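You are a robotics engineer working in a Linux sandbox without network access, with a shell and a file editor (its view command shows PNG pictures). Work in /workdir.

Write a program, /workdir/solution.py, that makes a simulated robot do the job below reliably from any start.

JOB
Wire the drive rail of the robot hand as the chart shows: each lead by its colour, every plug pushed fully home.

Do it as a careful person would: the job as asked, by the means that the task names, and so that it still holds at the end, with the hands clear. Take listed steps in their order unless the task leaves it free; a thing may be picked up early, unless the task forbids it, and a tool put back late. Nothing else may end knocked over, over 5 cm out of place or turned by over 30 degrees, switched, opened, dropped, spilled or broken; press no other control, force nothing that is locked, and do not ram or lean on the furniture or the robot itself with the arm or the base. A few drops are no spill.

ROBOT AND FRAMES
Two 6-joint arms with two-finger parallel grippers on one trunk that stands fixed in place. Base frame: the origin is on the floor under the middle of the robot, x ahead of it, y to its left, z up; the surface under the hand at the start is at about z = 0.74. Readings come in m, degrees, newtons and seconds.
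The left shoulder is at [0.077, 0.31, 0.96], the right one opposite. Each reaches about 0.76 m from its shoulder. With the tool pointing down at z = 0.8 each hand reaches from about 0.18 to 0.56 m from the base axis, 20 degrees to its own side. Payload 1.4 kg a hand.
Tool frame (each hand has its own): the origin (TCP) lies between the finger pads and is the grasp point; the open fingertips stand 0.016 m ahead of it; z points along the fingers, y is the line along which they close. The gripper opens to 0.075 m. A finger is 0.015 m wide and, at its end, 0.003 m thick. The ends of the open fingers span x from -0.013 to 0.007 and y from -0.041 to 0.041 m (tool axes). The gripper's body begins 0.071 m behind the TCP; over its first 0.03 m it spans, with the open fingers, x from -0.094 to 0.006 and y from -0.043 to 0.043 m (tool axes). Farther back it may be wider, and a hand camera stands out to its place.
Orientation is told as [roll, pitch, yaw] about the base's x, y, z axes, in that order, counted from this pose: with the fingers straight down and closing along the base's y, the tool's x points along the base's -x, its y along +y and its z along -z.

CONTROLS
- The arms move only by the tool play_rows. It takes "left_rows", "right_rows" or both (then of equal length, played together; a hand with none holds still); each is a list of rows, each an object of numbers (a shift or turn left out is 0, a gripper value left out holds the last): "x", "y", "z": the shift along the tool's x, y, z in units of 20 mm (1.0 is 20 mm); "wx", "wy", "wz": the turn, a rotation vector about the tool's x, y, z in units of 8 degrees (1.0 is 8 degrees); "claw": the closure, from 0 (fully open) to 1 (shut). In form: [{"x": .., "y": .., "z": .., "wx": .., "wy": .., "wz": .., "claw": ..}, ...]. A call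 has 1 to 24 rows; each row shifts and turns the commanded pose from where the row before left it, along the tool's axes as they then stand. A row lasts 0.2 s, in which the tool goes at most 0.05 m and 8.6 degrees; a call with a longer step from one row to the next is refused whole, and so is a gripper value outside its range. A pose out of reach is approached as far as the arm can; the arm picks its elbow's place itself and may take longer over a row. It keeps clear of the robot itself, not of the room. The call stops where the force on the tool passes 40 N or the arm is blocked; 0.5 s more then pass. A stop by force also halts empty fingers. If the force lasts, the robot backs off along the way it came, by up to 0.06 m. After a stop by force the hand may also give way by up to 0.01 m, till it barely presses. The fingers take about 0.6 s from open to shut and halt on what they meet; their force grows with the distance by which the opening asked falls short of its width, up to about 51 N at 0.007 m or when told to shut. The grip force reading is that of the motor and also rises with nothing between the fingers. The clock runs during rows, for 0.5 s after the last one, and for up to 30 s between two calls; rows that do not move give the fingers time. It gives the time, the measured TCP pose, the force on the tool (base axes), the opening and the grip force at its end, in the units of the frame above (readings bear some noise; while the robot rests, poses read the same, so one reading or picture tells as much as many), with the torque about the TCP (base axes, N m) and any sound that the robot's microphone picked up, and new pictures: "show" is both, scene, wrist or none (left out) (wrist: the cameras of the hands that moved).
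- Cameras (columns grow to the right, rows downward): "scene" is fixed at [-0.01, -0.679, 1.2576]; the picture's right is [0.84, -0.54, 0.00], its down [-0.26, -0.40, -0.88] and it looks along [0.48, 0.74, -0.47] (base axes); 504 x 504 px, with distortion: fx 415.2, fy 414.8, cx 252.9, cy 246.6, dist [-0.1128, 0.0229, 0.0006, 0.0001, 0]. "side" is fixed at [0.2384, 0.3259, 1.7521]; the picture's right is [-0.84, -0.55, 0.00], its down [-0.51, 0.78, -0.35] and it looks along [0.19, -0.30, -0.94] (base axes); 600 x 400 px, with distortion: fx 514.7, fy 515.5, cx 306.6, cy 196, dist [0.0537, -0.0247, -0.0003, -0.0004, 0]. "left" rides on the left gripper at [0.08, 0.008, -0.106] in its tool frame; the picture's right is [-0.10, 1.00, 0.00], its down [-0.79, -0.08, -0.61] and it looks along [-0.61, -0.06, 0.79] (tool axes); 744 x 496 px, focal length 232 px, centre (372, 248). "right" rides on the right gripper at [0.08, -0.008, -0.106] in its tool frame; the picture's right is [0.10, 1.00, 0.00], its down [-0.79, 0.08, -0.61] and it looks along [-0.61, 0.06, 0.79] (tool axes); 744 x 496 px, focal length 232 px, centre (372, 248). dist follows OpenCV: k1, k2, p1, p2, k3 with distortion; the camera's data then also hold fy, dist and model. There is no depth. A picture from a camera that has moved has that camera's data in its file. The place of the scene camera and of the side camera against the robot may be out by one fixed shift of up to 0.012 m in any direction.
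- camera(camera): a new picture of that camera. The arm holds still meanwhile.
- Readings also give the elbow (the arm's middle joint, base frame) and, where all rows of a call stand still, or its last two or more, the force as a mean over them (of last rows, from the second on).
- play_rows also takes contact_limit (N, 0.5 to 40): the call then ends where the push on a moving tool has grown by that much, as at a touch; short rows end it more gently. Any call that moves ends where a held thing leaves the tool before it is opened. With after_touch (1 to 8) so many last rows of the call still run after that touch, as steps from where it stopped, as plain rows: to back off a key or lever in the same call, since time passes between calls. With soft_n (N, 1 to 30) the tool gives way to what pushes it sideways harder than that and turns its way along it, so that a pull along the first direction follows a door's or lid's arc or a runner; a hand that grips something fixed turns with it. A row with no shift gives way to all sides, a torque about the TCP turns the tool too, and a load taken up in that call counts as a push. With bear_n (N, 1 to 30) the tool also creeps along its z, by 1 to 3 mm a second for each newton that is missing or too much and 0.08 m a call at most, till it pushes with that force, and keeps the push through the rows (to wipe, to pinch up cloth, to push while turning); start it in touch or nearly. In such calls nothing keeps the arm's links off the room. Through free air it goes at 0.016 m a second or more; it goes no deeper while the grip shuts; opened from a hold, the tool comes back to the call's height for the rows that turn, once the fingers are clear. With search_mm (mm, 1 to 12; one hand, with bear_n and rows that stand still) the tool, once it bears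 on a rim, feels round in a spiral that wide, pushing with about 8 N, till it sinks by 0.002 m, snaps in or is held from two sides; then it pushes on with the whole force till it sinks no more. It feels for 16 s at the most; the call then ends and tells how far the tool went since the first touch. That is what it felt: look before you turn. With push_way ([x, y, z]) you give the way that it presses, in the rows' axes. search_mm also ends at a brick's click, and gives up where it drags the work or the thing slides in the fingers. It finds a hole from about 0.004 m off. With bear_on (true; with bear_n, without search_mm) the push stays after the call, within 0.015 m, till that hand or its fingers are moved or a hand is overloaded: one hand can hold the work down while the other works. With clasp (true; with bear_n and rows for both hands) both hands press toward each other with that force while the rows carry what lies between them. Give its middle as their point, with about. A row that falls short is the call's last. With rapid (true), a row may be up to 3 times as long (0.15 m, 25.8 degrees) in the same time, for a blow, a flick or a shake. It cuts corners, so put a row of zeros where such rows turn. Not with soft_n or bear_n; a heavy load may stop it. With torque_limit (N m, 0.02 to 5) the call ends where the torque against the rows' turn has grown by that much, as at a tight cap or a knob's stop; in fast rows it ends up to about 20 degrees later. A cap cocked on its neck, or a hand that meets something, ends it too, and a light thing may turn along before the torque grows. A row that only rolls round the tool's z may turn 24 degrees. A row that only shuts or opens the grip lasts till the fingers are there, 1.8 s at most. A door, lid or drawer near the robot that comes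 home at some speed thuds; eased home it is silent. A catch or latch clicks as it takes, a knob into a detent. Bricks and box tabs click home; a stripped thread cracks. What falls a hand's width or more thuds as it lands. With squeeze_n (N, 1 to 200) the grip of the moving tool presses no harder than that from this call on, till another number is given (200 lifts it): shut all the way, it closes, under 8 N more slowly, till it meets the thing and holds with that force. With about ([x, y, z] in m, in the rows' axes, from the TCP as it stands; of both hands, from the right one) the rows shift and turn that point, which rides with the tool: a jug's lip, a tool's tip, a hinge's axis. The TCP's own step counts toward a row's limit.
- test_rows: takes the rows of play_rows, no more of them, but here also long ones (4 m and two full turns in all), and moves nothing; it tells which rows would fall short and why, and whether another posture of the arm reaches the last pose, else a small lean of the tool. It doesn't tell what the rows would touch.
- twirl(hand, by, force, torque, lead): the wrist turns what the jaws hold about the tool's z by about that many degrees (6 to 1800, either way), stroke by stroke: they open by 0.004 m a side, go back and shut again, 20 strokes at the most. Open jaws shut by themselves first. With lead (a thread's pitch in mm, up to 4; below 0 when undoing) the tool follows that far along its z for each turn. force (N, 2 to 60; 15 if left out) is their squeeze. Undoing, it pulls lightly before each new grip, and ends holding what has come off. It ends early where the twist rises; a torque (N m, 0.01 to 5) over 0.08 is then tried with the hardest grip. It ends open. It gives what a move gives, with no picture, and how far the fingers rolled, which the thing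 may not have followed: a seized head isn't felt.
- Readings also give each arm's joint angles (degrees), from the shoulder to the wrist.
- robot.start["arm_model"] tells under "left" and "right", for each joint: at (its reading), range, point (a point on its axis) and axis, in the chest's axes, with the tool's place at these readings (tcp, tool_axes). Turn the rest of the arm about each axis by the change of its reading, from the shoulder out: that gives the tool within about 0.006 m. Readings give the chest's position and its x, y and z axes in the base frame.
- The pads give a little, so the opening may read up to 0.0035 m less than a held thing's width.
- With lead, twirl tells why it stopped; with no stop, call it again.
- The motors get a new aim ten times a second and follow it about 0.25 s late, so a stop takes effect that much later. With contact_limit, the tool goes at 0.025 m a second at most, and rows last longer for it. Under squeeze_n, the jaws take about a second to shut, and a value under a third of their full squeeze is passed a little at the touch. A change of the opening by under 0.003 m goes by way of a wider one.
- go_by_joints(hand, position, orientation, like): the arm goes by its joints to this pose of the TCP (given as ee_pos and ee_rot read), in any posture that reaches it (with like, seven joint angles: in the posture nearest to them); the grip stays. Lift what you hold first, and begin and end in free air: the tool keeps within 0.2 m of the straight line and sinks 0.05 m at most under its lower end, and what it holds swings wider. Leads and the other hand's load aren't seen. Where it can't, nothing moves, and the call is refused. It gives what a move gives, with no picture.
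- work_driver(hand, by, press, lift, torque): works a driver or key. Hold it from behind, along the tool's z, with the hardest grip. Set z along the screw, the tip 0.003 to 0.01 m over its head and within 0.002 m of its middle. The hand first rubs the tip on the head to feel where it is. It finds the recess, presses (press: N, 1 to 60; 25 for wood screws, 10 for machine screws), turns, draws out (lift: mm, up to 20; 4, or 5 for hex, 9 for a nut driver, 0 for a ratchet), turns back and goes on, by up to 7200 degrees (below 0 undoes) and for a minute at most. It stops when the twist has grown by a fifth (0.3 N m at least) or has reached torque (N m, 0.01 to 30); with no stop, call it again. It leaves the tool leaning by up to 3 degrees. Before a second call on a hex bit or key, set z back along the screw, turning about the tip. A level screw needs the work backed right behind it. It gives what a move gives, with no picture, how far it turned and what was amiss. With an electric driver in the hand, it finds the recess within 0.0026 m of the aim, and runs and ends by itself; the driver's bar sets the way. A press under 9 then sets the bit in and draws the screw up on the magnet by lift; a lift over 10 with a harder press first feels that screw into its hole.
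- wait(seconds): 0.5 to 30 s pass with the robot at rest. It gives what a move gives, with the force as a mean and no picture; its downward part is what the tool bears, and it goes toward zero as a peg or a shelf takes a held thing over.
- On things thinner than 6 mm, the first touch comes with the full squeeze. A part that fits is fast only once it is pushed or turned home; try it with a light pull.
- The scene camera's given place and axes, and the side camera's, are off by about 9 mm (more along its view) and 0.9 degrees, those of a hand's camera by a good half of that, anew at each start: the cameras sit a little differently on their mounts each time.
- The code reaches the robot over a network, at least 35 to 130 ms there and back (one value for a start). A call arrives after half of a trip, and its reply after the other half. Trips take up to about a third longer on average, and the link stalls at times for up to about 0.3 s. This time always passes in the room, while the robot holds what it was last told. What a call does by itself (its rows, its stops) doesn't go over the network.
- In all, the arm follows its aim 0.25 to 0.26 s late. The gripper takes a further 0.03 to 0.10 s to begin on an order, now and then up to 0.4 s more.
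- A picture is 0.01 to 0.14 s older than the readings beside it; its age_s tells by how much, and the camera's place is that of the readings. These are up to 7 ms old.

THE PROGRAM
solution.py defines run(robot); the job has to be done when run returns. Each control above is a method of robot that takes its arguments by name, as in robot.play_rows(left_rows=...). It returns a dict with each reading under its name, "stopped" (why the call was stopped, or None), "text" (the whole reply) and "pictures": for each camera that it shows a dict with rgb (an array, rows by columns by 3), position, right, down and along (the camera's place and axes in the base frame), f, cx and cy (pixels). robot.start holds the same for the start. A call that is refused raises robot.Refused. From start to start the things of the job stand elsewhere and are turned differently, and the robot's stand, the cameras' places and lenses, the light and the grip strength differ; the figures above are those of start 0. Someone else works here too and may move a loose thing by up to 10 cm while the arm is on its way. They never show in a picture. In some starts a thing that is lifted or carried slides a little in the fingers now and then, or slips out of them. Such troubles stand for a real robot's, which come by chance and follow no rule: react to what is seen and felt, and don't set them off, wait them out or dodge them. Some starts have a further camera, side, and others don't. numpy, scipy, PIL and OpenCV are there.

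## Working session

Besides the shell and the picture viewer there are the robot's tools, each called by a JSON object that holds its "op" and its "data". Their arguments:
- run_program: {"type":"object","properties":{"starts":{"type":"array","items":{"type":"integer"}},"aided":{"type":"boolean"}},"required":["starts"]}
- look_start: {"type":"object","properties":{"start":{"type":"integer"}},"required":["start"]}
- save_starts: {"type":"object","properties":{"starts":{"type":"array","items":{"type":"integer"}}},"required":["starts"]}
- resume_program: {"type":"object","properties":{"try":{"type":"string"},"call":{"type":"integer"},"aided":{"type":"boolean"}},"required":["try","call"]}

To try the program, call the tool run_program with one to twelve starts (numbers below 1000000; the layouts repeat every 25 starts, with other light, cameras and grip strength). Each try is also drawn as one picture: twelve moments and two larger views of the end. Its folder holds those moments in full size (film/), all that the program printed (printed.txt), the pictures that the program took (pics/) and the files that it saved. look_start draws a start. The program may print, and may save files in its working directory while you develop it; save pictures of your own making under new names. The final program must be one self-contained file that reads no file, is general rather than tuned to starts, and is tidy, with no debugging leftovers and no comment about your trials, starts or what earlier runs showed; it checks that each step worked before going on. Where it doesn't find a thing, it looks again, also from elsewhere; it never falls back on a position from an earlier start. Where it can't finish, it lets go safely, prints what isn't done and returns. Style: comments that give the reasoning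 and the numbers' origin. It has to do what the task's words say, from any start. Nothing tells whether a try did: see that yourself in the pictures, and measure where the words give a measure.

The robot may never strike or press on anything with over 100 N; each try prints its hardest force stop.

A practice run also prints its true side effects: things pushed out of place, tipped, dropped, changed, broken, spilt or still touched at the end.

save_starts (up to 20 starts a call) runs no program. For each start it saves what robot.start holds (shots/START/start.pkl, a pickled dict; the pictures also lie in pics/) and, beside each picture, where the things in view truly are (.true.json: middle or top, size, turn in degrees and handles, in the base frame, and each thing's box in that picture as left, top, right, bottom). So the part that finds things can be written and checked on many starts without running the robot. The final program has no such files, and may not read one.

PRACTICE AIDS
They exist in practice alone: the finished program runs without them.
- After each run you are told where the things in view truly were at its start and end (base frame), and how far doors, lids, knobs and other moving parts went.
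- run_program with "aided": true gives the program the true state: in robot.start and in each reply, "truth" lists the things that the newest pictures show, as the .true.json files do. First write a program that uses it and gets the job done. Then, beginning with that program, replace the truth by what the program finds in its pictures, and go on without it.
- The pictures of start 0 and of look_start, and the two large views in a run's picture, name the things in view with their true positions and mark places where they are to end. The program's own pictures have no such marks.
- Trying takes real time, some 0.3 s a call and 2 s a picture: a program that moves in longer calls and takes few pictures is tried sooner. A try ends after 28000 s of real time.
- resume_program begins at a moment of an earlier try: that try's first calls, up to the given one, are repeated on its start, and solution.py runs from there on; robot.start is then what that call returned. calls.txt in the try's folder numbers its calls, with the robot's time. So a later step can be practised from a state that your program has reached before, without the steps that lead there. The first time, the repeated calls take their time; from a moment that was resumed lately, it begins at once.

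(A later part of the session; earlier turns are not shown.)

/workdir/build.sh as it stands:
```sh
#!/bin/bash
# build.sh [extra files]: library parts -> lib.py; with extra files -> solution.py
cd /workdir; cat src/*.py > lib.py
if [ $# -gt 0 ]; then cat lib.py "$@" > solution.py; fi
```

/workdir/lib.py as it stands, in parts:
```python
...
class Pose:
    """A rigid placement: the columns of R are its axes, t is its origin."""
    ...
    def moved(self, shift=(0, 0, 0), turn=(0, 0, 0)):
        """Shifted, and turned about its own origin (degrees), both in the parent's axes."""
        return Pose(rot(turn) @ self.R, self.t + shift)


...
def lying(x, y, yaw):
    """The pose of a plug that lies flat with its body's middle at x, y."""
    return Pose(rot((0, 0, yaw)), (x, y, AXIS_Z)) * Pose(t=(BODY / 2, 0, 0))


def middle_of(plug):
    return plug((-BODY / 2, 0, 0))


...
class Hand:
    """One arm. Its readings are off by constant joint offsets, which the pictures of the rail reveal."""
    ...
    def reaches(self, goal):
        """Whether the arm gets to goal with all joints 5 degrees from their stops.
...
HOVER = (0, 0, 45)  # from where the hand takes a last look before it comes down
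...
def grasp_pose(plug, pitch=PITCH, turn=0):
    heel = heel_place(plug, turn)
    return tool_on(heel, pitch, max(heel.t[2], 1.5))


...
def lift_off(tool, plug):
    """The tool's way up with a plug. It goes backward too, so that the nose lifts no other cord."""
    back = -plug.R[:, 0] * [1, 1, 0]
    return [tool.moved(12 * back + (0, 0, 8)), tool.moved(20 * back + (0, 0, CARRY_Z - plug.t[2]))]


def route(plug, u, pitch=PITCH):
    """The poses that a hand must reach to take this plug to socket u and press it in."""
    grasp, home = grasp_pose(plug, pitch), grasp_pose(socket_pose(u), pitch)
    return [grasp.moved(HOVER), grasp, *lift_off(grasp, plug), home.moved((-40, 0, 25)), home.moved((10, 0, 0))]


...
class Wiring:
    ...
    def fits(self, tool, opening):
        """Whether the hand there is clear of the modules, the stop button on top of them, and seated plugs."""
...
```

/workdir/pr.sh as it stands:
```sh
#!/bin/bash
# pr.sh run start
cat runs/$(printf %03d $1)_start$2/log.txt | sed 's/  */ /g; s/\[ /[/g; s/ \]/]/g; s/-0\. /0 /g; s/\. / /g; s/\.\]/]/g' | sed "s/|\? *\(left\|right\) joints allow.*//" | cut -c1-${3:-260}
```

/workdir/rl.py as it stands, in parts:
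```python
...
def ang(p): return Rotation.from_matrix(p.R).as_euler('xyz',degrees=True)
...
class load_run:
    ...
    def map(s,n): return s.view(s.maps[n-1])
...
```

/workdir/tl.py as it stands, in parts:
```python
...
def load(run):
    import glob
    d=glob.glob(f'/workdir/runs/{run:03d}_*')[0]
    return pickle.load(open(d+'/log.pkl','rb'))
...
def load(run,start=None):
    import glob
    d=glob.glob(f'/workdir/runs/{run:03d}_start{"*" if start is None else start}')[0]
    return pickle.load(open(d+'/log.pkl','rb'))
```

```bash
cd /workdir; cat src/f_hand.py | head -c 29900
```

```text
# ---------------------------------------------------------------- the hands

FINGERS_DOWN = np.diag([-1.0, 1.0, -1.0])
OPENING = 75
PLACED = 8          # so many patches of the print, of 55 in all, fix a camera to about a millimetre
STIFFNESS = np.array([4400, 10000, 8000, 340, 340, 340])    # N mm a degree, from pressing on a module
# The outline of a finger's end (tool x, outward from its pad, tool z), from the front slope round to the back.
FINGER_END = np.array([(-16.7, 0, 4), (-4.4, 0, 16), (6, 0, 16), (6, 2.7, 16), (5.6, 5.2, 4)])


def tool_axes(pitch, yaw=0):
    """The tool's axes with the fingers leaning ahead by pitch degrees."""
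    return rot((0, 0, yaw)) @ rot((0, -pitch, 0)) @ FINGERS_DOWN


def gripper_parts(opening):
    """Convex pieces of the hand, each as its corners in the tool's frame. The fingers are wedges."""
    cuts = [(16, -5, 2.7), (4, -16.7, 5.2), (-10, -30, 10), (-30, -48, 18), (-62, -76, 27)]    # z, front, thickness
    parts = [[(x, side * (opening / 2 + y), z) for z, front, thick in pair for x in (6, front) for y in (0, thick)]
             for side in (1, -1) for pair in zip(cuts, cuts[1:])]
    parts.append([(x, y, z) for x in (6, -94) for y in (-48, 48) for z in (-62, -130)])
    return np.array(parts, float)


def gripper_points(opening):
    """A grid of points that fills these pieces."""
    steps = np.linspace([1, 0], [0, 1], 7)
    return np.einsum("ai,bj,ck,pijkd->pabcd", steps, steps, steps,
                     gripper_parts(opening).reshape(-1, 2, 2, 2, 3)).reshape(-1, 3)


def bent(joints, angles):
    """How the hand moves when the joints turn by these further degrees."""
    pose = Pose()
    for (point, axis), angle in zip(joints, angles):
        turn = rot(axis * angle)
        pose = pose * Pose(turn, point - turn @ point)
    return pose


class Hand:
    """One arm. Its readings are off by constant joint offsets, which the pictures of the rail reveal."""

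    def __init__(self, robot, side):
        self.robot, self.side, self.outward = robot, side, 1 if side == "left" else -1
        self.model = {key: np.array(value) for key, value in robot.start["arm_model"][side].items()}
        self.used = self.model["axis"].any(1)       # the list has a seventh joint that never turns
        self.chain = list(zip(1000 * self.model["point"][self.used], self.model["axis"][self.used]))
        self.chest = 1000 * np.array(robot.start["chest position"])
        self.heard = set()          # a latch snaps as it takes and pops as it lets go
        self.take(robot.start)
        self.aim = self.read        # the commanded pose, in the base frame
        self.exact = False          # whether that is known, or only guessed from a reading
        self.mount = self.read.inv() * View(robot.start["pictures"][side]).read    # camera in the tool, as told
        self.lens = self.mount      # the same as seen from the fingertips
        self.errors = np.zeros(12)  # six joint offsets, the mount's shift and turn
        self.base = Pose()          # the base frame in the rail's frame
        self.rest = np.zeros(6)     # what the last picture showed beyond these errors
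        self.sightings = []         # joints, told and true camera pose of each good picture of the rail
        self.white = (1, 1, 1)

    def take(self, reply):
        self.reply = reply
        turn = Rotation.from_euler("xyz", reply[self.side + "_ee_rot"], degrees=True).as_matrix()
        self.read = Pose(turn @ FINGERS_DOWN, 1000 * np.array(reply[self.side + "_ee_pos"]))
        self.width = 1000 * reply[self.side + "_grip_width"]
        self.force = np.array(reply[self.side + "_ft_force"])  #D
        self.torque = np.array(reply[self.side + "_ft_torque"])  #D
        self.heard |= {sound for sound in ("snap", "pop") if sound in reply["text"]}
        self.angles = np.array(reply[self.side + "_joint angles"])[self.used]
        self.joints = self.kinematics(self.angles)[1]

    def kinematics(self, angles):
        """The tool's pose at these joint angles, and for each joint a point on its axis and that axis."""
        link, joints = Pose(t=self.chest), []
        for (point, axis), angle in zip(self.chain, angles - self.model["at"][self.used]):
            joints.append((link(point), link.R @ axis))
            link = link * bent([(point, axis)], [angle])
        return link * Pose(self.model["tool_axes"].T, 1000 * self.model["tcp"]), joints

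    def reaches(self, goal):
        """Whether the arm gets to goal with all joints 5 degrees from their stops.

        The elbow has to stay bent by 45 degrees: a straighter arm is slow to come to rest.
        """
        aim, angles = self.aim_for(goal), self.angles
        for _ in range(40):
            tool, joints = self.kinematics(angles)
            miss = np.r_[aim.t - tool.t, 4 * turn_of(aim.R @ tool.R.T)]
            if norm(miss) < 1:
                low, high = self.model["range"][self.used].T
                return angles[2] > 45 and ((angles > low + 5) & (angles < high - 5)).all()
            slope = np.array([np.r_[np.radians(np.cross(axis, tool.t - point)), 4 * axis] for point, axis in joints])
            angles = angles + np.clip(np.linalg.solve(slope @ slope.T + 0.05 * np.eye(6), slope @ miss), -12, 12)
        return False

    def clears_robot(self, goals):
        """Whether the arm keeps clear of the robot itself at these poses, and 8 mm nearer to the trunk."""
        aim = self.aim
        rows = self.rows([self.aim_for(goal.moved((x, 0, 0))) for goal in goals for x in (0, -8)], count=1)
        self.aim = aim
        return "fall short" not in self.robot.test_rows(**{self.side + "_rows": rows})["text"]

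    def camera_by_joints(self, read, joints, base, errors):
        return base * bent(joints, errors[:6]) * read * Pose(rot(errors[9:]), errors[6:9])

    @property
    def pose(self):
        """The true TCP in the rail's frame."""
        camera = self.camera_by_joints(self.read * self.mount, self.joints, self.base, self.errors)
        return camera.moved(self.rest[:3], self.rest[3:]) * self.lens.inv()

    def look(self):
        """A picture, placed by the rail's print where that shows, else by the joints.

        The soft arm may swing on after its motors rest, so a picture that the print doesn't confirm is retaken.
        """
        for again, reaches in enumerate(((7, 2), (9, 6, 2))):
            if again:
                self.take(self.robot.wait(seconds=1.5))
            view = View(self.robot.camera(camera=self.side)["pictures"][self.side], self.white)
            self.read = view.read * self.mount.inv()
            guess = self.camera_by_joints(view.read, self.joints, self.base, self.errors)
            view.pose, view.agree = follow_rail(view, guess, (2, 0.4), reaches)
            LOOKS.append((again, view.agree, view.pose.t - guess.t, turn_of(view.pose.R @ guess.R.T), self.angles, view.pose.t))  #D
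            if view.agree >= PLACED and norm(view.pose.t - guess.t) < 3.5:
                break
        if view.agree >= PLACED:
            self.rest = np.r_[view.pose.t - guess.t, turn_of(view.pose.R @ guess.R.T)]
            if view.agree >= 20:
                self.sightings.append((self.joints, view.read, view.pose))
        else:
            view.pose = guess.moved(self.rest[:3], self.rest[3:])
        view.fingers = np.zeros_like(view.grey)
        for part in gripper_parts(self.width):
            paint_hull(view.fingers, view.project(part, self.lens)[:, ::-1])
        return view

    def find_fingers(self, views):
        """Places the camera against the open fingers: they are dark in all views, the ground behind is not."""
        view = views[0]
        grey = np.max([v.grey for v in views], 0)
        points, normals = [], []
        for side in (1, -1):
            corners = FINGER_END * [1, side, 1] + [0, side * OPENING / 2, 0]
            for a, b, count in zip(corners, corners[1:], (10, 10, 4, 16)):
                step = np.diff(view.project([a, b], self.mount), axis=0)[0]
                points += [a + (b - a) * (k + 0.5) / count for k in range(count)]
                normals += [side * step[::-1] * [1, -1] / norm(step)] * count
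        points, normals = np.array(points), np.array(normals)
        ground = np.median(sample(grey, view.project(points[None], self.mount) + 20 * normals))
        grey = cv2.GaussianBlur(np.minimum(grey, ground), (0, 0), 0.7)
        shift = np.zeros(3)
        for step, count, gap in ((1, 13, 1.5), (0.25, 6, 1), (0.08, 4, 1)):
            shifts = shift + step * np.mgrid[(slice(-count, count + 1),) * 3].reshape(3, -1).T
            uv = view.project(points - shifts[:, None], self.mount)
            shift = shifts[(sample(grey, uv + gap * normals) - sample(grey, uv - gap * normals)).mean(1).argmax()]
        self.lens = self.mount.moved(shift)

    def aim_for(self, goal, push=None):
        """The command that brings the true TCP to goal; with push (a point and newtons), also presses there."""
        here = self.pose
        aim = self.read.moved((goal.t - here.t) @ self.base.R, turn_of(goal.R @ here.R.T) @ self.base.R)
        if push is None:
            return aim
        point, force = self.read(here.inv()(push[0])), np.asarray(push[1]) @ self.base.R
        torques = np.array([axis @ np.cross(point - on_axis, force) for on_axis, axis in self.joints])
        return bent(self.joints, torques / STIFFNESS) * aim

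    def rows(self, aims, step=25, turn=7, count=None):
        """Rows from the present command through aims, at most step mm and turn degrees each."""
        rows = []
        for aim in aims:
            shift, spin = aim.t - self.aim.t, turn_of(aim.R @ self.aim.R.T)
            n = count or int(max(1, np.ceil(norm(shift) / step), np.ceil(norm(spin) / turn)))
            for _ in range(n):
                rows.append(dict(zip(("x", "y", "z", "wx", "wy", "wz"),
                                     map(float, np.r_[shift @ self.aim.R / 20, spin @ self.aim.R / 8] / n))))
                self.aim = self.aim.moved(shift / n, spin / n)
        return rows

    def play(self, rows):
        """Plays rows, 24 a call. Gives False if they were stopped or fell short."""
        for first in range(0, len(rows), 24):
            self.take(self.robot.play_rows(**{self.side + "_rows": rows[first:first + 24]}))
            if self.reply["stopped"] or "out of reach" in self.reply["text"]:
                self.lose_aim()
                return False
        return True

    def lose_aim(self):
        """After a stop the robot sets its command to where the hand was, which is some mm from where it rests."""
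        self.aim, self.exact = self.read, False

    def renew_aim(self):
        """Rows are relative, so a guessed command stays off until a pose is given outright; in free air only."""
        if self.exact:
            return
        aim, turn = self.read, Rotation.from_matrix(self.read.R @ FINGERS_DOWN).as_euler("xyz", degrees=True)
        try:
            self.take(self.robot.go_by_joints(hand=self.side, position=list(aim.t / 1000), orientation=list(turn),
                                              like=self.reply[self.side + "_joint angles"]))
        except self.robot.Refused as why:
            say("    renew refused", why)  #D
            return
        say("    renew", self.side, self.read.t - aim.t, turn_of(self.read.R @ aim.R.T), extra_text(self))  #D
        self.aim, self.exact = aim, not self.reply["stopped"]

    def move(self, *path, step=25, opening=None, settle=0):
        """Takes the true TCP along path; settle adds so many rows of rest."""
        rows = self.rows([self.aim_for(goal) for goal in path], step)
        if opening is not None:
            rows[0]["claw"] = 1 - opening / OPENING
        return self.play(rows + [{}] * settle)

    @property
    def lag(self):
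        """How far the command lies beyond the hand, in the rail's axes."""
        return self.base.R @ (self.aim.t - self.read.t)

    def steer(self, *goals):
        """Takes the TCP to each goal in turn, to 2.5 mm if it can. Gives False if something is in the way.

        Friction and weight hold the hand up to 12 mm off its aim, but steadily so. Each aim therefore lies
        beyond its goal by what was missing before.
        """
        trim = self.lag
        for goal in goals:
            for again in (True, True, False):
                if not self.move(goal.moved(trim), step=7, settle=1):
                    return False
                miss = goal.t - self.pose.t
                STEER.append((self.side, goal.t, trim.copy(), miss, goal is goals[-1]))  #D
                trim += 0.8 * miss
                if norm(miss) > 7 and (goal is goals[-1] or not again):
                    say("    steer off", goal.t, miss)  #D
                    return False
                if norm(miss) < 2.5:
                    break
        return True

    def tow(self, goal):
        """Draws the TCP level toward goal, 12 mm at a time, till it is there or something holds it back.

        The arm gives 2 mm for each newton, so at 20 mm it pulls half as hard as it takes to undo a latch.
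        """
        start, trim = self.pose, self.lag
        for way in np.linspace((0, 0, 0), goal.t - start.t, int(norm(goal.t - start.t) / 12) + 2)[1:]:
            if not self.move(start.moved(way + trim), step=6, settle=1) or norm(self.lag[:2]) > 20:
                say("    steer off", goal.t, self.lag)  #D
                self.move(self.pose.moved(self.lag * [0, 0, 1]), step=10)
                break

    def grip(self, opening):
        self.play([{"claw": 1 - opening / OPENING}])


def calibrate(hands):
    """Fits the base's place and each arm's errors to the pictures of the rail and of the fingers."""
    def parts(x):
        return Pose(rot((0, 0, x[3])), x[:3]), x[4:].reshape(-1, 12)

    # Sizes of the errors: the task names up to 6 degrees at the hand with only some mm, so most of it
    # is in the wrist, and 5 mm and half a degree for the mount.
    usual = np.tile([1, 1, 1, 3, 3, 3, 4, 4, 4, 0.5, 0.5, 0.5], len(hands))

    def misses(x):
        base, all_errors = parts(x)
        out = [x[4:] / usual, [(x[2] + TABLE_Z) / 5]]
        for hand, errors in zip(hands, all_errors):
            for joints, read, seen in hand.sightings[:8] + hand.sightings[8:][-24:]:
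                pose = hand.camera_by_joints(read, joints, base, errors)
                out += [(pose.t - seen.t) / 0.7, turn_of(pose.R @ seen.R.T) / 0.15]
            if hand.lens is not hand.mount:
                mount = hand.mount * Pose(rot(errors[9:]), errors[6:9])
                out.append((mount.inv()((0, 0, 10)) - hand.lens.inv()((0, 0, 10))) / 0.6)
        return np.concatenate(out)

    x = np.r_[hands[0].base.t, turn_of(hands[0].base.R)[2], *(hand.errors for hand in hands)]
    for _ in range(3):
        miss = misses(x)
        slope = np.array([(misses(x + step) - miss) / 0.01 for step in 0.01 * np.eye(len(x))]).T
        x -= np.linalg.lstsq(slope, miss, rcond=None)[0]
    base, all_errors = parts(x)
    for hand, errors in zip(hands, all_errors):
        hand.base, hand.errors, hand.rest = base, errors, np.zeros(6)


def table_white(view):
    """The table's colour before the rail, scaled to a mean of one."""
    x, y = np.mgrid[-20:-200:-4, 0:-700:-4]
    uv = view.project(np.stack([x, y, 0 * x], -1))
    colour = np.median(sample(view.rgb, uv)[view.inside(uv) & (uv[..., 1] < 200)], 0)
    return colour / colour.mean()


def place_views(hands, shots):
    """Calibrates the arms on these shots (hand, joints, view), as far as they show the rail."""
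    def follow(hand, joints, view):
        guess = hand.camera_by_joints(view.read, joints, hand.base, hand.errors)
        view.pose, view.agree = follow_rail(view, guess, (8, 2), (9, 6, 2))
        if view.agree >= 15:
            view.pose, view.agree = follow_rail(view, view.pose, (20, 4), (2,))

    def use(views):
        for hand in hands:
            hand.sightings = [(joints, v.read, v.pose) for h, joints, v in shots if h is hand and v in views]
        if views:
            calibrate(hands)

    # The drives look alike, so a find may be off by their spacing of 94 mm: the finds have to agree.
    finds = [view for *_, view in shots if view.agree >= 15]
    groups = [[v for v in finds if norm((v.pose.t - v.read.t) - (view.pose.t - view.read.t)) < 45] for view in finds]
    use(max(groups, key=lambda group: sum(view.agree for view in group), default=[]))
    for _ in range(2):
        for shot in shots:
            follow(*shot)
        use([view for *_, view in shots if view.agree >= 15])


def find_bearings(robot):
    """Finds the rail and calibrates both arms on it. Gives the hands, or None if the rail isn't found."""
    hands = [Hand(robot, "left"), Hand(robot, "right")]
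    # In the base frame: x, the left hand's y, z, lean and yaw. The right hand keeps 400 mm beside it.
    places = [(400, 220, 890, 35, 0), (400, 340, 860, 30, 0), (310, 380, 920, 8, 0), (330, 300, 900, 15, -35),
              (310, 220, 930, 8, 0), (330, 140, 900, 15, 35), (310, 70, 920, 8, 0), (400, 100, 860, 30, 0)]
    spares = [(x, y, z, pitch, 0) for x, z, pitch in ((340, 900, 35), (390, 920, 20)) for y in (80, 220, 360)]
    shots = []
    for hand in hands:
        hand.renew_aim()
    for stops in (places, spares):
        for x, y, z, pitch, yaw in stops:
            aims = [Pose(tool_axes(pitch, yaw), (x, y - 400 * k, z)) for k in range(2)]
            count = max(6, *(int(norm(aim.t - hand.aim.t) / 40) + 1 for hand, aim in zip(hands, aims)))
            rows = {hand.side + "_rows": hand.rows([aim], count=count) + [{"claw": 0}] * 4
                    for hand, aim in zip(hands, aims)}
            reply = robot.play_rows(**rows, show="wrist")
            for hand in hands:
                hand.take(reply)
                if reply["stopped"] or f"{hand.side} hand out of reach" in reply["text"]:
                    hand.lose_aim()
                view = View(reply["pictures"][hand.side])
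                if not yaw:
                    view.pose, view.agree = search_rail(view)
                say(f"cal {hand.side} {view.agree}", view.pose and view.read.t - view.pose.t, extra_text(hand))  #D
                shots.append((hand, hand.joints, view))
        place_views(hands, shots)
        say("placed", [view.agree for *_, view in shots], hands[0].base.t, *(hand.errors for hand in hands))  #D
        if min(len(hand.sightings) for hand in hands) >= 5:
            break
    if min(len(hand.sightings) for hand in hands) < 2:
        return None
    for hand in hands:
        views = [view for h, _, view in shots if h is hand]
        hand.white = table_white(max((v for v in views if v.agree >= 15), key=lambda v: v.pose.t[2]))
        hand.find_fingers(views + [View(robot.start["pictures"][hand.side])])
    calibrate(hands)
    return hands
```

```bash
cd /workdir; cat src/e_cord.py | head -c 15000; cat tr.sh; ./tr.sh 24 137 | head -c 9000
```

```text
# ---------------------------------------------------------------- cords

CORD_LENGTH = 265       # of a bus lead, from boot to boot
LINKED = 35             # a cord seen all the way costs about -10, one hidden for half its length this much
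CROWDED = 0.015         # a cord across a grip's box fills a tenth of it


def cord_end(view, plug):
    """The map cell where the plug's cord begins, and the heading (radians) in which it leaves."""
    start, ahead = onto_plane(view, plug([(-BODY - BOOT, 0, 0), (-BODY - BOOT - 5, 0, 0)]), CORD)
    return start - MAP_CORNER, np.arctan2(*(ahead - start)[::-1])


def cord_costs(view, colour):
    """What a step of a cord costs at each map cell: nothing on the colour, little where it may be hidden."""
    tint = cv2.GaussianBlur(table_map(view, view.tint(colour), CORD), (0, 0), 1)
    tint /= np.clip(cv2.dilate(tint, np.ones((7, 7))), 0.25, 0.8)      # blur leaves a far cord pale
    cost = 4 * np.clip(1 - tint / 0.7, 0, 1) ** 2 + 0.3 * np.clip(1 - tint, 0, 1)
    cover = np.maximum(view.fingers, np.max([view.tint(c) for c in HUES if c != colour], 0))
    cover = cv2.dilate(table_map(view, cover, CORD, 1), np.ones((3, 3))) > 0.4
    cost[cover] = np.minimum(cost[cover], 1)
    for plug in view.plugs[colour]:     # a body has the colour too, but is no proof of a cord
        paint_hull(cost, onto_plane(view, plug(BODIES[colour]), CORD) - MAP_CORNER, 1.2)
    return cost


def cord_ways(view, cost, plug, length, beam):
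    """The likeliest ways of the plug's cord, 3 mm longer each time: their cells, last headings and costs.

    Bending costs too, so a cord is followed straight through a crossing; a lead's own bend takes 9 degrees a step.
    """
    start, heading = cord_end(view, plug)
    bends = np.radians([-24, -15, -8, -3, 0, 3, 8, 15, 24])
    offsets = np.mgrid[-2:3, -2:3].reshape(2, -1).T
    ways, heading, total = (start + offsets)[:, None], np.full(25, heading), 0.1 * norm(offsets) ** 2
    for _ in range(int(length / 3)):
        heading = (heading[:, None] + bends).ravel()
        place = np.repeat(ways[:, -1], len(bends), 0) + 3 * np.c_[np.cos(heading), np.sin(heading)]
        total = (total[:, None] + 8 * bends ** 2 + 300 * bends ** 4).ravel()
        total += sample(cost, place[None, :, ::-1], 1)[0] - 0.2
        # Of ways that agree in place and heading only the cheapest goes on. The dearer a way is, the coarser
        # that is judged, so that one good way's near copies don't crowd out all others.
        order = np.argsort(total)
        coarse = 1 + np.minimum((total[order] - total.min()) // 8, 1)[:, None]
        key = np.round(np.c_[place[order] / 1.5, np.degrees(heading[order]) % 360 / 8] / coarse) * coarse
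        keep = order[np.sort(np.unique(key @ [1e3, 1e6, 1], return_index=True)[1])[:beam]]
        ways = np.concatenate([ways[keep // len(bends)], place[keep, None]], 1)
        heading, total = heading[keep], total[keep]
        yield ways, heading, total


def follow_cord(view, colour, plug, length, others=()):
    """Points along a lying plug's cord, 3 mm apart. The cords of the other plugs aren't taken for it."""
    cost = cord_costs(view, colour)
    for other in others:
        *_, (ways, _, _) = cord_ways(view, cost, other, 135, 300)
        cv2.polylines(cost, [np.round(ways[0, :, ::-1]).astype(np.int32)], False, 1.5, 5)
    *_, (ways, _, _) = cord_ways(view, cost, plug, length, 300)
    return np.c_[ways[0] + MAP_CORNER, np.full(len(ways[0]), CORD)]


def link_costs(view, plug, others):
    """How dear the best way of a bus cord's length is from this plug to each of the others."""
    # A raised plug shows farther from the camera than it stands, which lengthens its cord in the map.
    def gain(p):
        start, heading = cord_end(view, p)
        return 0.8 * (p((-BODY - BOOT, 0, 0))[:2] - MAP_CORNER - start) @ [np.cos(heading), np.sin(heading)]

    ends = [(*cord_end(view, other), CORD_LENGTH + gain(plug) + gain(other)) for other in others]
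    cost, best = cord_costs(view, "green"), np.full(len(others), np.inf)
    view.paths = {}  #D
    for ways, heading, total in cord_ways(view, cost, plug, 30 + max(end[2] for end in ends), 1500):
        for k, (end, out, length) in enumerate(ends):
            arrive = (total + (norm(ways[:, -1] - end) / 2.5) ** 2 + 8 * (1 + np.cos(heading - out))
                      + ((3 * ways.shape[1] - 3 - length) / 8) ** 2)
            if arrive.min() < best[k]: view.paths[k] = (ways[arrive.argmin()], length)  #D
            best[k] = min(best[k], arrive.min())
    return best


def partner_costs(view, plug, others):
    """The same, but where cords touch and two plugs are possible, one that leaves the rest unpaired costs more."""
    costs, ends = link_costs(view, plug, others), set(range(len(others)))
    if (costs < LINKED).sum() < 2:
        return costs
    paths = view.paths  #D
    links = [link_costs(view, others[a], others[a + 1:]) for a in range(len(others) - 1)]
    view.paths = paths  #D

    def paired_off(ends):       # only a clear link, under 10, is better than none
        a = min(ends, default=0)
        return min([paired_off(ends - {a})] + [links[a][b - a - 1] - 10 + paired_off(ends - {a, b})
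                                               for b in ends - {a}]) if ends else 0

    rest = np.array([paired_off(ends - {k}) for k in range(len(others))])
    return costs + rest - rest.min()


class Surroundings:
    """What lies or hangs around one plug, as a view from above shows it."""

    def __init__(self, view, colour, plug, seated):
        self.view, self.colour, self.plug = view, colour, plug
        self.cord = follow_cord(view, colour, plug, 105, [socket_pose(u) for u in sorted(seated) if SOCKETS[u] == colour
                                                          and abs(u - u_of(plug)) < 200])

        def hulls(*bodies):
            canvas = np.zeros_like(view.grey)
            for points in bodies:
                paint_hull(canvas, view.project(points)[:, ::-1])
            return canvas

        own = hulls(plug(BODIES[colour]), plug(BOOT_POINTS))
        cv2.polylines(own, [np.round(view.project(self.cord)).astype(np.int32)], False, 1, 3)
        harmless = {c: hulls(*[module_corners(name) for name in PAINTED.get(c, ())]) for c in HUES}
        harmless[colour] += own
        self.clutter = hulls(*[p(nose_points(c)) for c in HUES for p in view.plugs[c] if p is not plug])
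        for c in HUES:
            self.clutter[(view.tint(c) > 0.45) & (cv2.dilate(harmless[c], np.ones((5, 5))) == 0)] = 1

    def crowding(self, place, back, front, half, unseen=0):
        """The share of a box on the table (in the axes of place) in which something shows.

        It is 26 mm high, as the cords of wired leads hang that high over the middle of the table.
        """
        box = np.mgrid[back:front:2, -half:half:15j, 2:27:8].reshape(3, -1).T
        uv = self.view.project(Pose(rot((0, 0, yaw_of(place))), place.t * [1, 1, 0])(box))[None]
        return float(np.maximum(sample(self.clutter, uv), unseen * sample(self.view.fingers, uv, 1)).mean())

    def at_grip(self, plug=None, margin=0, unseen=0):
        """Crowding over a plug's body and where the fingers come down beside it."""
        return self.crowding(plug or self.plug, -30 - margin, -2 + margin, WIDTH[self.colour] / 2 + 7 + margin, unseen)

    def on_cord(self, k, toward):
        """A place on the plug's own cord, 3 k mm behind the boot, that heads toward this point."""
        x, y, _ = toward - self.cord[k]
        return Pose(rot((0, 0, np.degrees(np.arctan2(y, x)))), self.cord[k])

    def lane(self):
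        """Two places on the own cord: the nearest where open fingers can land, and one halfway to the boot."""
        for k in range(4, 19, 2):
            places = [self.on_cord(k, self.cord[0]), self.on_cord(k // 2, middle_of(self.plug))]
            if self.crowding(places[0], -8, 18, WIDTH[self.colour] / 2 + 8, 1) < CROWDED / 2:
                return places
        return []
#!/bin/bash
# tr.sh run start : terse story of a try
./pr.sh $1 $2 500 | python -c "
import sys,re
out=[]
for l in sys.stdin:
    l=l.strip()
    if not l: continue
    if l.startswith('=='): out.append('\n'+re.sub(r'[(),\']','',l[3:])+':')
    elif m:=re.match(r'(m\d+) (\w+) (\d+) crowd (\S+) (\S+) (\[.*?\]) \[\S+ \S+ (\S+)\]',l): out.append(f'{m[1]}:{m[3]} c{float(m[4]):.2f} {[round(float(x)) for x in m[6][1:-1].split()[:2]]} y{float(m[7]):.0f}'.replace(', ',','))
    elif m:=re.match(r'(m\d+) gone',l): out.append(m[1]+'GONE')
    elif m:=re.match(r'\d+ \w (d\d+) pinch.*way \[(\S+) (\S+) .* w (\S+)',l): out.append(f'{m[1]}pinch({float(m[2]):.0f},{float(m[3]):.0f}){\"\" if float(m[4])>1 else \"EMPTY\"};')
    elif m:=re.match(r'\d+ \w (d\d+) hover.*share (\S+)',l):
        if float(m[2])<.35: out.append(m[1]+'HOVERBAD;')
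    elif m:=re.match(r'\d+ \w (d\d+) shut.*share (\S+) heel \S+ covered (\S+) ahead (\S+) high (\S+) w (\S+)',l):
        s,c,a,h,w=map(float,m.groups()[1:])
        if s<.4 or c>.05 or not -4.5<a<3 or h>3 or min(abs(w-15),abs(w-12.3))>=1 or abs(w-13.3)<.5: out.append(f'{m[1]}shut(s{s} c{c} a{a:.0f} h{h:.0f} w{w});')
    elif 'slid!' in l: out.append(l.split()[2]+'SLID')
    elif l=='way along_cord': out.append('(along)')
    elif l.startswith('steer off'): out.append('OFF'+l[l.rindex('['):])
    elif l.split()[0] in ('in','miss','jam','NOSNAP','again','STOP','turn','tip','blind','POP','DROP','Traceback'): out.append({'in':'IN |'}.get(l.split()[0],l.split()[0]))
    elif l.split()[0] in ('unsure','PAIR','doubt','FORCED'): out.append(l)
    elif l.startswith('seats'): out.append('\n'+' '.join(f'{u}:{g}/{s}' for u,g,s in re.findall(r'(\d+): (\S+)/(\S+)',l) if float(g)>0.5 or float(s)<.45)+f' ({l.count(\":\")} seats)')
print(' '.join(out))
"

blue 151 292: m4:292 c0.00 [-110,-273] y-5 IN | m6:151 c0.00 [-76,-206] y26 IN | 
yellow 78 254: m10:254 c0.00 [-90,-121] y47 IN | m12:78 c0.00 [-124,-130] y94 d10pinch(-35,-2); m14:78 c0.00 [-154,-143] y108 d11pinch(-48,-16); m16:78 c0.00 [-203,-170] y130 turn m18:78 c0.01 [-117,-154] y78 turn d15shut(s0.53 c0.11 a-0 h-1 w12.5); m20:78 c0.05 [-114,-160] y80 d16pinch(-65,-46); OFF[-20 -10.9 -3] m22:78 c0.10 [-137,-179] y101 d17pinch(-75,-66); OFF[-17.2 -12 -0.8] m24:78 c0.10 [-148,-188] y112 d18pinch(-64,-49); OFF[-20.8 -12.1 -0.8] m26:78 c0.12 [-151,-194] y117 turn d20shut(s0.24 c0.0 a0 h-4 w12.5); m29:78 c0.12 [-98,-178] y41 d22shut(s0.43 c0.27 a2 h0 w12.5); m36:78 c0.11 [-97,-178] y42 d24shut(s0.46 c0.26 a2 h-0 w12.5); m43:78 c0.12 [-96,-179] y40 d26shut(s0.4 c0.27 a2 h1 w12.2); m50:78 c0.12 [-97,-178] y42 d28shut(s0.46 c0.31 a3 h-0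 w12.2); 
green 615 669: m54:615 c0.00 [-42,-648] y-2 IN | m56:669 c0.00 [-40,-692] y-19 IN | 
green 521 575: m61:575 c0.00 [-141,-574] y-19 IN | m63:521 c0.00 [-40,-506] y12 IN | 
green 330 387: m68:330 c0.00 [-49,-339] y-16 IN | m70:387 c0.00 [-46,-396] y-24 IN | 
green 427 481: m75:481 c0.00 [-127,-450] y85 IN | m77:427 c0.00 [-148,-393] y84 IN | 
red 0 216: m82:0 c0.00 [-58,-4] y-28 IN | m84:216 c0.00 [-62,-65] y-21 IN | 
 (13 seats) 
yellow 78 254: m98GONE m104:78 c0.26 [-97,-178] y41 d59pinch(-65,4); OFF[-26.6 2.3 -1.3] m110:78 c0.21 [-95,-184] y36 d60pinch(-65,-7); OFF[-26.2 -4.3 -4.2] m112:78 c0.21 [-97,-184] y36 d62shut(s0.52 c0.0 a4 h1 w12.5); d63shut(s0.43 c0.0 a0 h7 w12.5); m114:78 c0.14 [-105,-185] y40 d64pinch(-79,-14); OFF[-26.2 -3.2 -0.4] m116:78 c0.12 [-104,-188] y42 turn d66shut(s0.94 c0.0 a3 h0 w12.5); m118:78 c0.10 [-106,-192] y44 NOSNAP m120:78 c0.04 [-110,-174] y48 d70pinch(-84,-54)EMPTY; STOP m122:78 c0.05 [-113,-172] y54 turn d72shut(s0.79 c0.0 a3 h-1 w12.5); m124:78 c0.06 [-71,-179] y15 d74shut(s0.5 c0.0 a5 h1 w12.5); d75shut(s0.12 c0.05 a1 h7 w12.2); m126:78 c0.07 [-78,-172] y12 d76pinch(-89,-46); OFF[-19.5 -9.9 -4.3] m128:78 c0.13 [-78,-164] y14 turn d78shut(s0.52 c0.06 a3 h-4 w13.0); OFF[-6.1 3.8 -3.2] doubt 151 0.64 [-0.8 -150.6 40.3] [-0.8 -150.6 40.4] 0.52 [-0.8 -150.7 40.6] 0.39 
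151:0.8/0.64 (13 seats) again 
 (13 seats) 
yellow 78 254: m143:78 c0.00 [-119,-128] y39 d81shut(s0.63 c0.0 a3 h0 w12.5); STOP STOP IN | doubt 78 0.45 [0.2 -78.6 40.7] [0.3 -78.7 40.7] 0.46 [0.2 -78.5 40.4] 0.44 
 (14 seats)
```

```bash
cd /workdir; cat ms.py | head -30; python ms.py 24 137 3 0.5 2 8 10 12 14 16 18 20 29 104 2>&1 | tail -3
```

```text
import sys,cv2,numpy as np
# ms.py run start cols scale n n n ... (maps; dN for close-ups)
a=sys.argv; d=f'runs/{int(a[1]):03d}_start{a[2]}'; c=int(a[3]); s=float(a[4])
ims=[cv2.resize(cv2.imread(f'{d}/d{int(n[1:]):03d}.png' if n[0]=='d' else f'{d}/m{int(n):03d}.jpg'),(int(1000*s),int(720*s)),interpolation=cv2.INTER_AREA) for n in a[5:]]
while len(ims)%c: ims.append(ims[0]*0)
cv2.imwrite('v/a.png',np.vstack([np.hstack(ims[i:i+c]) for i in range(0,len(ims),c)]))
```

View /workdir/v/a.png

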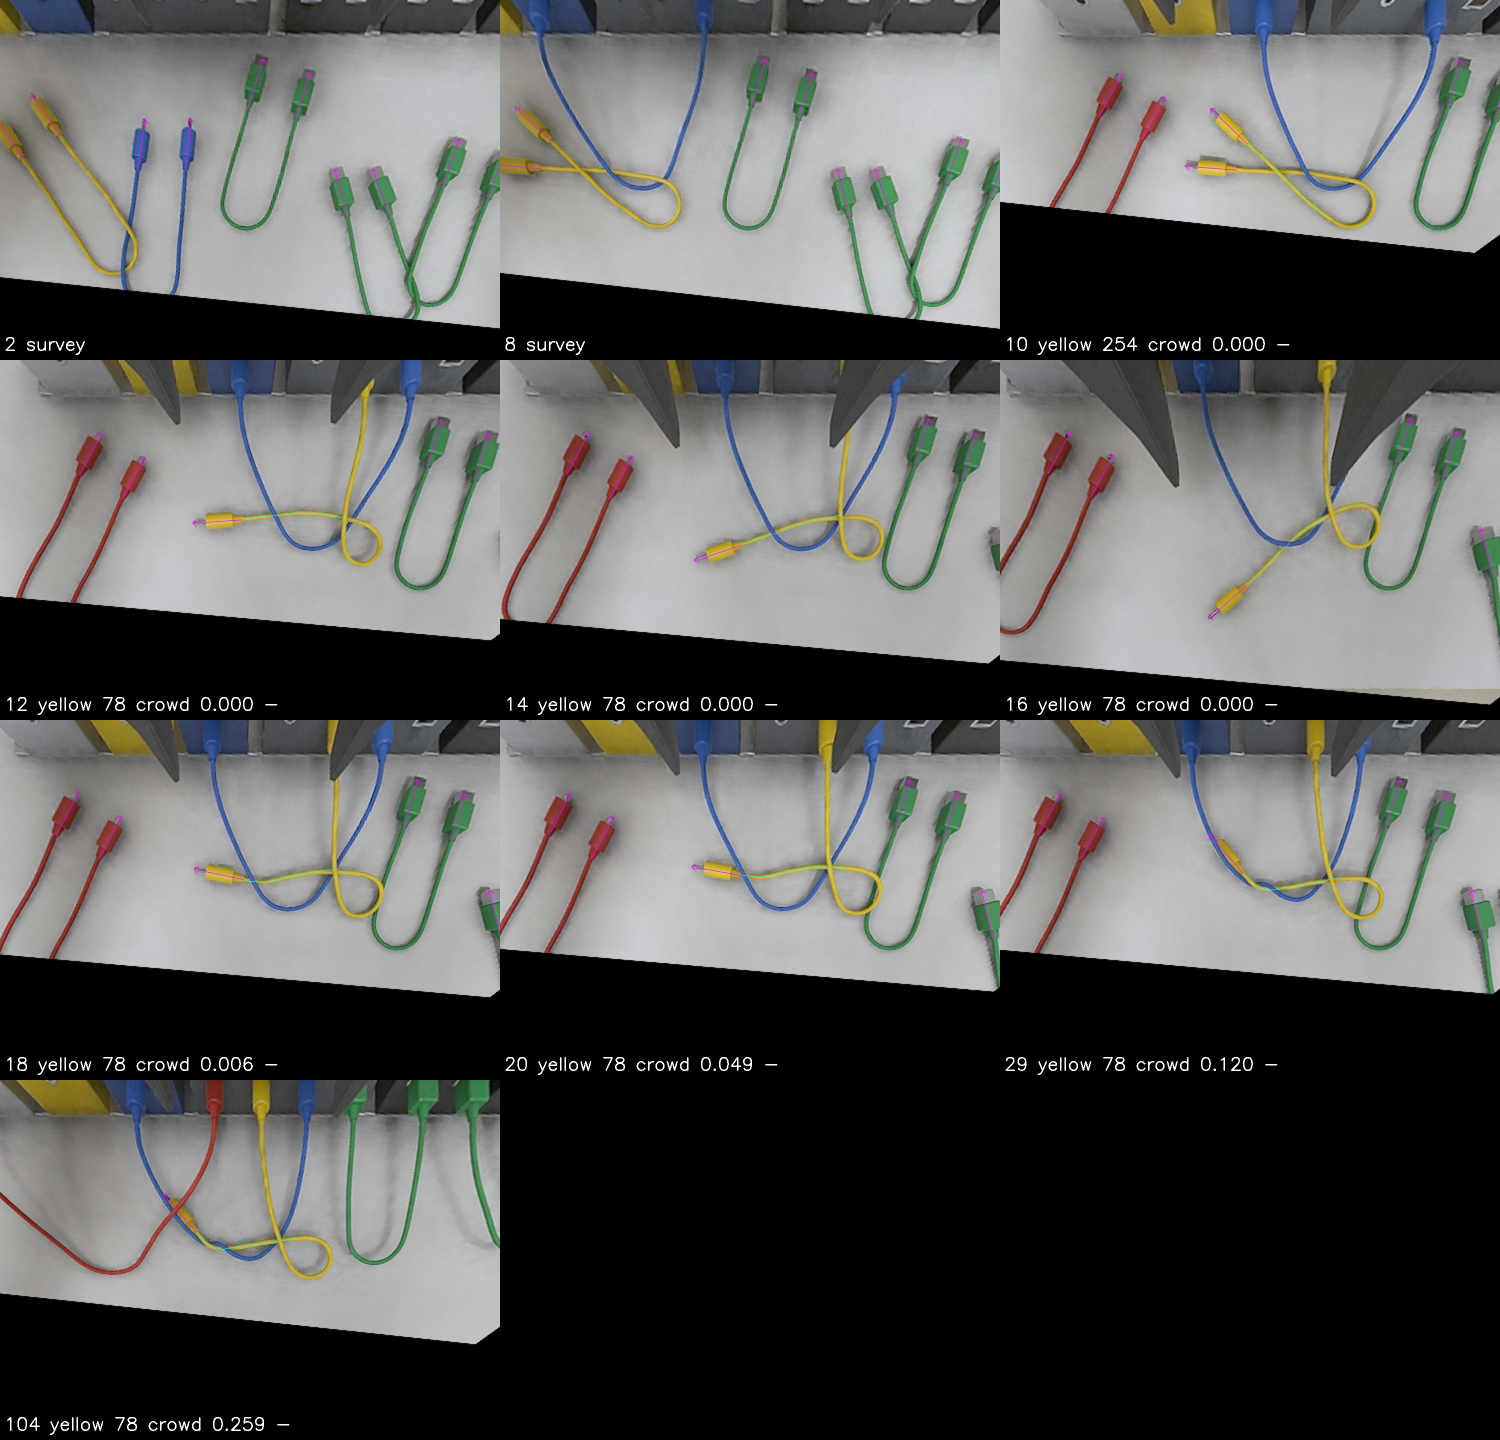

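```bash
cd /workdir; cat rl.py; grep -n "placed" runs/024_start137/log.txt | head -c 600; sed -n '/ m12 /,/ m21 /p' runs/024_start137/log.txt | cut -c1-220 | head -60; ls shots | head -40 | tr '\n' ' '; cat m60.py | head -40
```

```text
# helpers to reload views of a run: V=load_run(run,start); V.map(n) / V.close(n) -> View with pose, plugs, fingers
from lib import *
import pickle,glob,json
from PIL import Image
np.set_printoptions(suppress=True,precision=1,linewidth=170)
def P(x): return Pose(*x[1:]) if isinstance(x,tuple) and len(x)==3 and isinstance(x[0],str) else x
def ang(p): return Rotation.from_matrix(p.R).as_euler('xyz',degrees=True)
def tang(p): return Rotation.from_matrix(p.R@FINGERS_DOWN).as_euler('xyz',degrees=True)
class load_run:
    def __init__(s,run,st):
        s.d=f'runs/{int(run):03d}_start{st}'; s.R,s.M=pickle.load(open(s.d+'/rec.pkl','rb'))
        s.files={}
        for f in sorted(glob.glob(s.d+'/pics/*.json')):
            if 'left' in f or 'right' in f: s.files.setdefault(tuple(np.round(1000*np.array(json.load(open(f))['position']),1)),f)
        s.maps=[r for r in s.R if r['colour'] is None]; s.closes=[r for r in s.R if r['colour']]
    def view(s,r):
        f=s.files[tuple(np.round(r['read'],1))]; p=json.load(open(f)); p['rgb']=np.array(Image.open(f[:-5]+'.png').convert('RGB'))
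        v=View(p,r['white']); v.pose=P(r['pose']); v.fingers=np.unpackbits(r['fingers']).reshape(v.grey.shape).astype(np.float32); v.file=f; v.r={k:P(x) for k,x in r.items()}
        if 'plugs' in r: v.plugs={c:[P(x) for x in l] for c,l in r['plugs'].items()}
        return v
    def map(s,n): return s.view(s.maps[n-1])
    def close(s,n): return s.view(s.closes[n-1])
def show(v,k=1): return cv2.resize(np.clip((v.rgb/255)**.75*280,0,255).astype(np.uint8),None,fx=k,fy=k,interpolation=cv2.INTER_CUBIC)[::-1,::-1,::-1].copy()
19:placed [43, 55, 32, 49, 38, 39, 19, 35, 44, 35, 27, 37, 40, 41, 46, 45] [-545.1 -285.4 -735.1] [ 0.4  0.4  0.7  0.8  3.6 -1.5 -6.1 -5.6  1.7 -0.7 -0.2  0.2] [ 1.5  0.2  0.8 -1.5  1.2 -0.9 -5.6 -2.1 -2.3 -0.4 -0.1  0.2]
 m12 yellow 78 crowd 0.000 - [-123.6 -130.5    7.6] [-0.1 -0.6 94.1] rryggg n 35
  try plug_in
  try along_cord
  try turn_round
  try draw_out
  398 r d10 pinch: [-124.6 -117.6    7.7] [-0.1 -0.6 94.1] way [-34.9  -2.5   0. ] heel [-118.1 -163.7   -0.4] pitch [  0.  -35.   96.9] w 1.4 n 0 
  way draw_out
 m13 partner  rrygggggggg n 45
 m14 yellow 78 crowd 0.000 - [-154.1 -143.1    6.9] [ -0.    0.4 108. ] rrygggggg n 34
  try plug_in
  try along_cord
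  try turn_round
  try draw_out
  472 r d11 pinch: [-158.1 -130.7    6.8] [ -0.    0.4 108. ] way [-47.5 -15.5   0. ] heel [-140.7 -174.1    0. ] pitch [  0.  -35.  108.2] w 2.2 n 0 
  way draw_out
 m15 partner  rrygggggggg n 45
 m16 yellow 78 crowd 0.000 - [-202.6 -170.2    6.9] [  0.    1.9 130.3] rrygggggggg n 38
  try plug_in
  try along_cord
  try turn_round
  turn 25 0 to [-120.  -154.9    7. ] 30
  512 r d12 hover: [-217.9 -161.4    8.4] [  0.2   1.1 131.1] share 0.97 moved [-6.9 -1.1  1.9] w 22.6 n 0 
  521 r d13 shut: [-218.3 -162.8    8.8] [  0.1  -0.  130.9] share 0.60 heel 3.29 covered 0.00 ahead -2.83 high 0.01 w 12.2 n 0 
    carry [ 0.   0.3 -3.2] w 12.2 
  way turn_round
 m17 partner  rrygggggggg n 45
 m18 yellow 78 crowd 0.006 - [-117.2 -154.2    7.3] [-0.1 -0.9 78.3] rryggggg n 36
  try plug_in
  try along_cord
  try turn_round
  turn 25 0 to [ -70.  -190.5    7. ] 20
  563 r d14 hover: [-114.5 -141.4    7.2] [-0.2 -0.5 78.4] share 0.79 moved [ 0.1  0.  -0.3] w 22.1 n 12 
  572 r d15 shut: [-112.4 -142.9    7.9] [-0.1 -0.  78. ] share 0.53 heel 1.34 covered 0.11 ahead -0.40 high -1.09 w 12.5 n 12 
  way turn_round
 m19 partner  rrygggggggg n 45
 m20 yellow 78 crowd 0.049 - [-113.5 -159.5    6.9] [-0.  -1.1 80.2] rryggggg n 39
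  try along_cord
  try plug_in
  try draw_out
  614 r d16 pinch: [-111.3 -146.7    7.1] [-0.  -1.1 80.2] way [-65.4 -46.1   0. ] heel [-116.7 -207.8    1.3] pitch [ -0.  -20.   91.5] w 2.2 n 15 
    steer off [-182.3 -251.9   21.6] [-20.  -10.9  -3. ]
  way draw_out
 m21 partner  rrygggggggg n 45
0 1 10 11 12 13 14 15 16 17 18 19 2 20 21 22 23 24 3 4 5 6 7 8 9 from rl import *
import re
from multiprocessing import Pool
def job(f):
    run,st=map(int,re.search(r'(\d+)_start(\d+)',f).groups()); V=load_run(run,st); out=[]; cur=None
    for l in open(f):
        if m:=re.search(r' (\w) d(\d+) standoff',l): cur=[run,st,int(m[2]),m[1]]
        elif cur and (m:=re.match(r'\s+at \[(.*?)\]',l)): cur.append(np.array(m[1].split(),float))
        elif cur and (m:=re.match(r'\s+F10 \[(.*?)\]',l)): cur.append(np.array(m[1].split(),float))
        elif cur and l.strip() in ('in','miss','NOSNAP','jam') and len(cur)==6:
            v=V.close(cur[2]); plug=v.r['plug']; c=v.r['colour']
            seen=plug
            for reaches in ((5,3,2,1.5),(3,2,1.5)): seen,sh=fit_plug([v],c,seen,(2,1.5,3,1,4,2),reaches)
            d=plug.inv()*seen
            out.append((*cur,l.strip(),c,d((NOSE[c],0,0))[1],middle_of(d)[1],ang(d)[2],sh,round(-plug.t[1]))); cur=None
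    return out
with Pool(2) as p: R=sum(p.map(job,[f for f in sorted(glob.glob('runs/02*_start*/log.txt'))]),[])
pickle.dump(R,open('m60.pkl','wb'))
for c in ('green','other'):
  for side in 'lr':
    H=[r for r in R if r[6]=='in' and (r[7]=='green')==(c=='green') and r[3]==side]
    A=np.array([[r[4][1],r[5][1],r[5][2],r[8],r[9],r[10]] for r in H])
    print(c,side,len(A),'mean',np.round(A.mean(0),2).tolist(),'sd',np.round(A.std(0),2).tolist(),'corr entry y vs tip,mid,yaw',[round(np.corrcoef(A[:,1],A[:,k])[0,1],2) for k in (3,4,5)])
for r in R:
    if r[6]!='in' and r[0]>=21 or abs(r[4][1])>.8: print(r[0],r[1],r[2],r[3],r[7][0],r[12],r[4][1:],r[5],r[6],f'{r[8]:.1f} {r[9]:.1f} {r[10]:.1f} {r[11]:.2f}')
```

```bash
cd /workdir; ./build.sh; cat > fake.py <<'E'
# offline stand-in: hands with a run's calibration, to ask what they reach
from rl import *
import lib,re
class Rob:
    class Refused(Exception): pass
    def __init__(s,st): s.start=pickle.load(open(f'shots/{st%25}/start.pkl','rb'))
    def test_rows(s,**k): return {'text':''}
lib.say=lambda *a:print(*a)
def wiring(run,st):
    l=[x for x in open(f'runs/{run:03d}_start{st}/log.txt') if x.startswith('placed')][-1]
    g=[np.array(x.split(),float) for x in re.findall(r'\[([^\],]*)\]',l)]
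    rob=Rob(st); hs=[Hand(rob,'left'),Hand(rob,'right')]
    V=load_run(run,st)
    for h,e in zip(hs,g[1:]): h.errors=e; h.base=Pose(t=g[0])
    w=Wiring(hs); w.park=lambda but=None:None; w.out=[]
    return w,V
E
cat > m62.py <<'E'
from fake import *
w,V=wiring(24,137); w.seated={151,292,254}
v=V.map(12); plug=v.plugs['yellow'][0]; print(middle_of(plug),ang(plug))
for pitch,turn in ((35,0),(25,0),(12,0),(0,0),(0,180)):
    g=grasp_pose(plug,pitch,turn); way=[g.moved(HOVER),g,*lift_off(g,plug)]
    print(pitch,turn,w.fits(g,22),[[h.reaches(p) for p in way] for h in w.hands])
for yaw in (20,35,50):
  print('yaw',yaw)
  for x in range(-200,-49,30):
    print(x,' '.join(''.join('LR'[k] if all(h.reaches(p) for p in route(lying(x-25,y,yaw),78)) else '.' for k,h in enumerate(w.hands))+'/'+''.join('lr'[k] if all(h.reaches(p) for p in (grasp_pose(lying(x,y,yaw),25),grasp_pose(lying(x,y,yaw),25).moved((0,0,60)))) else '.' for k,h in enumerate(w.hands)) for y in range(-60,-301,-30)))
E
python m62.py
```

```text
[-123.6 -130.5    7.6] [-0.1 -0.6 94.1]
35 0 True [[np.False_, np.False_, np.False_, np.False_], [np.True_, np.True_, np.True_, np.True_]]
25 0 True [[np.False_, np.False_, np.False_, np.False_], [False, False, np.False_, np.False_]]
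12 0 True [[np.False_, np.False_, np.False_, np.False_], [False, False, False, False]]
0 0 True [[np.False_, np.False_, np.False_, np.False_], [False, False, False, False]]
0 180 True [[np.True_, np.True_, np.True_, np.True_], [False, False, False, False]]
yaw 20
-200 L./l. L./l. L./lr L./lr L./lr L./lr L./lr L./lr L./lr
-170 L./l. L./l. L./lr L./lr L./lr L./lr L./lr L./lr L./lr
-140 L./l. L./l. L./l. L./lr L./lr L./lr L./lr L./lr L./lr
-110 L./l. L./l. L./l. L./l. L./lr L./lr L./lr L./lr L./lr
-80 L./l. L./l. L./l. L./l. L./l. L./lr L./lr L./lr L./lr
-50 L./l. L./l. L./l. L./l. L./l. L./l. L./lr L./lr L./lr
yaw 35
-200 L./l. L./l. L./lr L./lr L./lr L./lr L./lr L./lr L./lr
-170 L./l. L./l. L./lr L./lr L./lr L./lr L./lr L./lr L./lr
-140 L./l. L./l. L./l. L./lr L./lr L./lr L./lr L./lr L./lr
-110 L./l. L./l. L./l. L./l. L./lr L./lr L./lr L./lr L./lr
-80 L./l. L./l. L./l. L./l. L./lr L./lr L./lr L./lr L./lr
-50 L./l. L./l. L./l. L./l. L./l. L./lr L./lr L./lr L./.r
yaw 50
-200 L./l. L./lr L./lr L./lr L./lr L./lr ../lr ../lr ../lr
-170 L./l. L./l. L./lr L./lr L./lr L./lr L./lr L./lr ../lr
-140 L./l. L./l. L./l. L./lr L./lr L./lr L./lr L./lr L./lr
-110 L./l. L./l. L./l. L./l. L./lr L./lr L./lr L./lr L./lr
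-80 L./l. L./l. L./l. L./l. L./lr L./lr L./lr L./lr ../.r
-50 L./l. L./l. L./l. L./l. L./l. L./l. L./lr L./.r ../.r
```

```bash
cd /workdir; for f in runs/0[12]*_start*/log.txt; do a=$(grep -c "slid!" $f); b=$(grep -E "carry .* w [0-9]\.[0-9]" $f | wc -l); c=$(grep -ciE "left the|slipp|thud" $f); if [ $a$b$c != 000 ]; then echo "$f slid=$a lost=$b txt=$c"; fi; done | head -40; ls -d runs/0[12]*_start* | wc -l; grep -hiE "left the|slipp|thud" runs/0[12]*_start*/log.txt | cut -c1-200 | head
```

```text
runs/017_start38/log.txt slid=2 lost=0 txt=0
runs/018_start62/log.txt slid=1 lost=0 txt=0
runs/020_start37/log.txt slid=1 lost=0 txt=1
runs/023_start31/log.txt slid=1 lost=0 txt=0
runs/024_start71/log.txt slid=0 lost=1 txt=2
70
    STOP left [ -86.3 -131.1   33.6] stopped in row 3 (left hand): the held thing left the tool; the commanded pose is now the measured one
    STOP right [-126.9 -519.3   78.4] stopped in row 3 (right hand): the held thing left the tool; the commanded pose is now the measured one
    carry [-63.    1.8   0.7] w 0.0 stopped in row 3 (right hand): the held thing left the tool; the commanded pose is now the measured one
```

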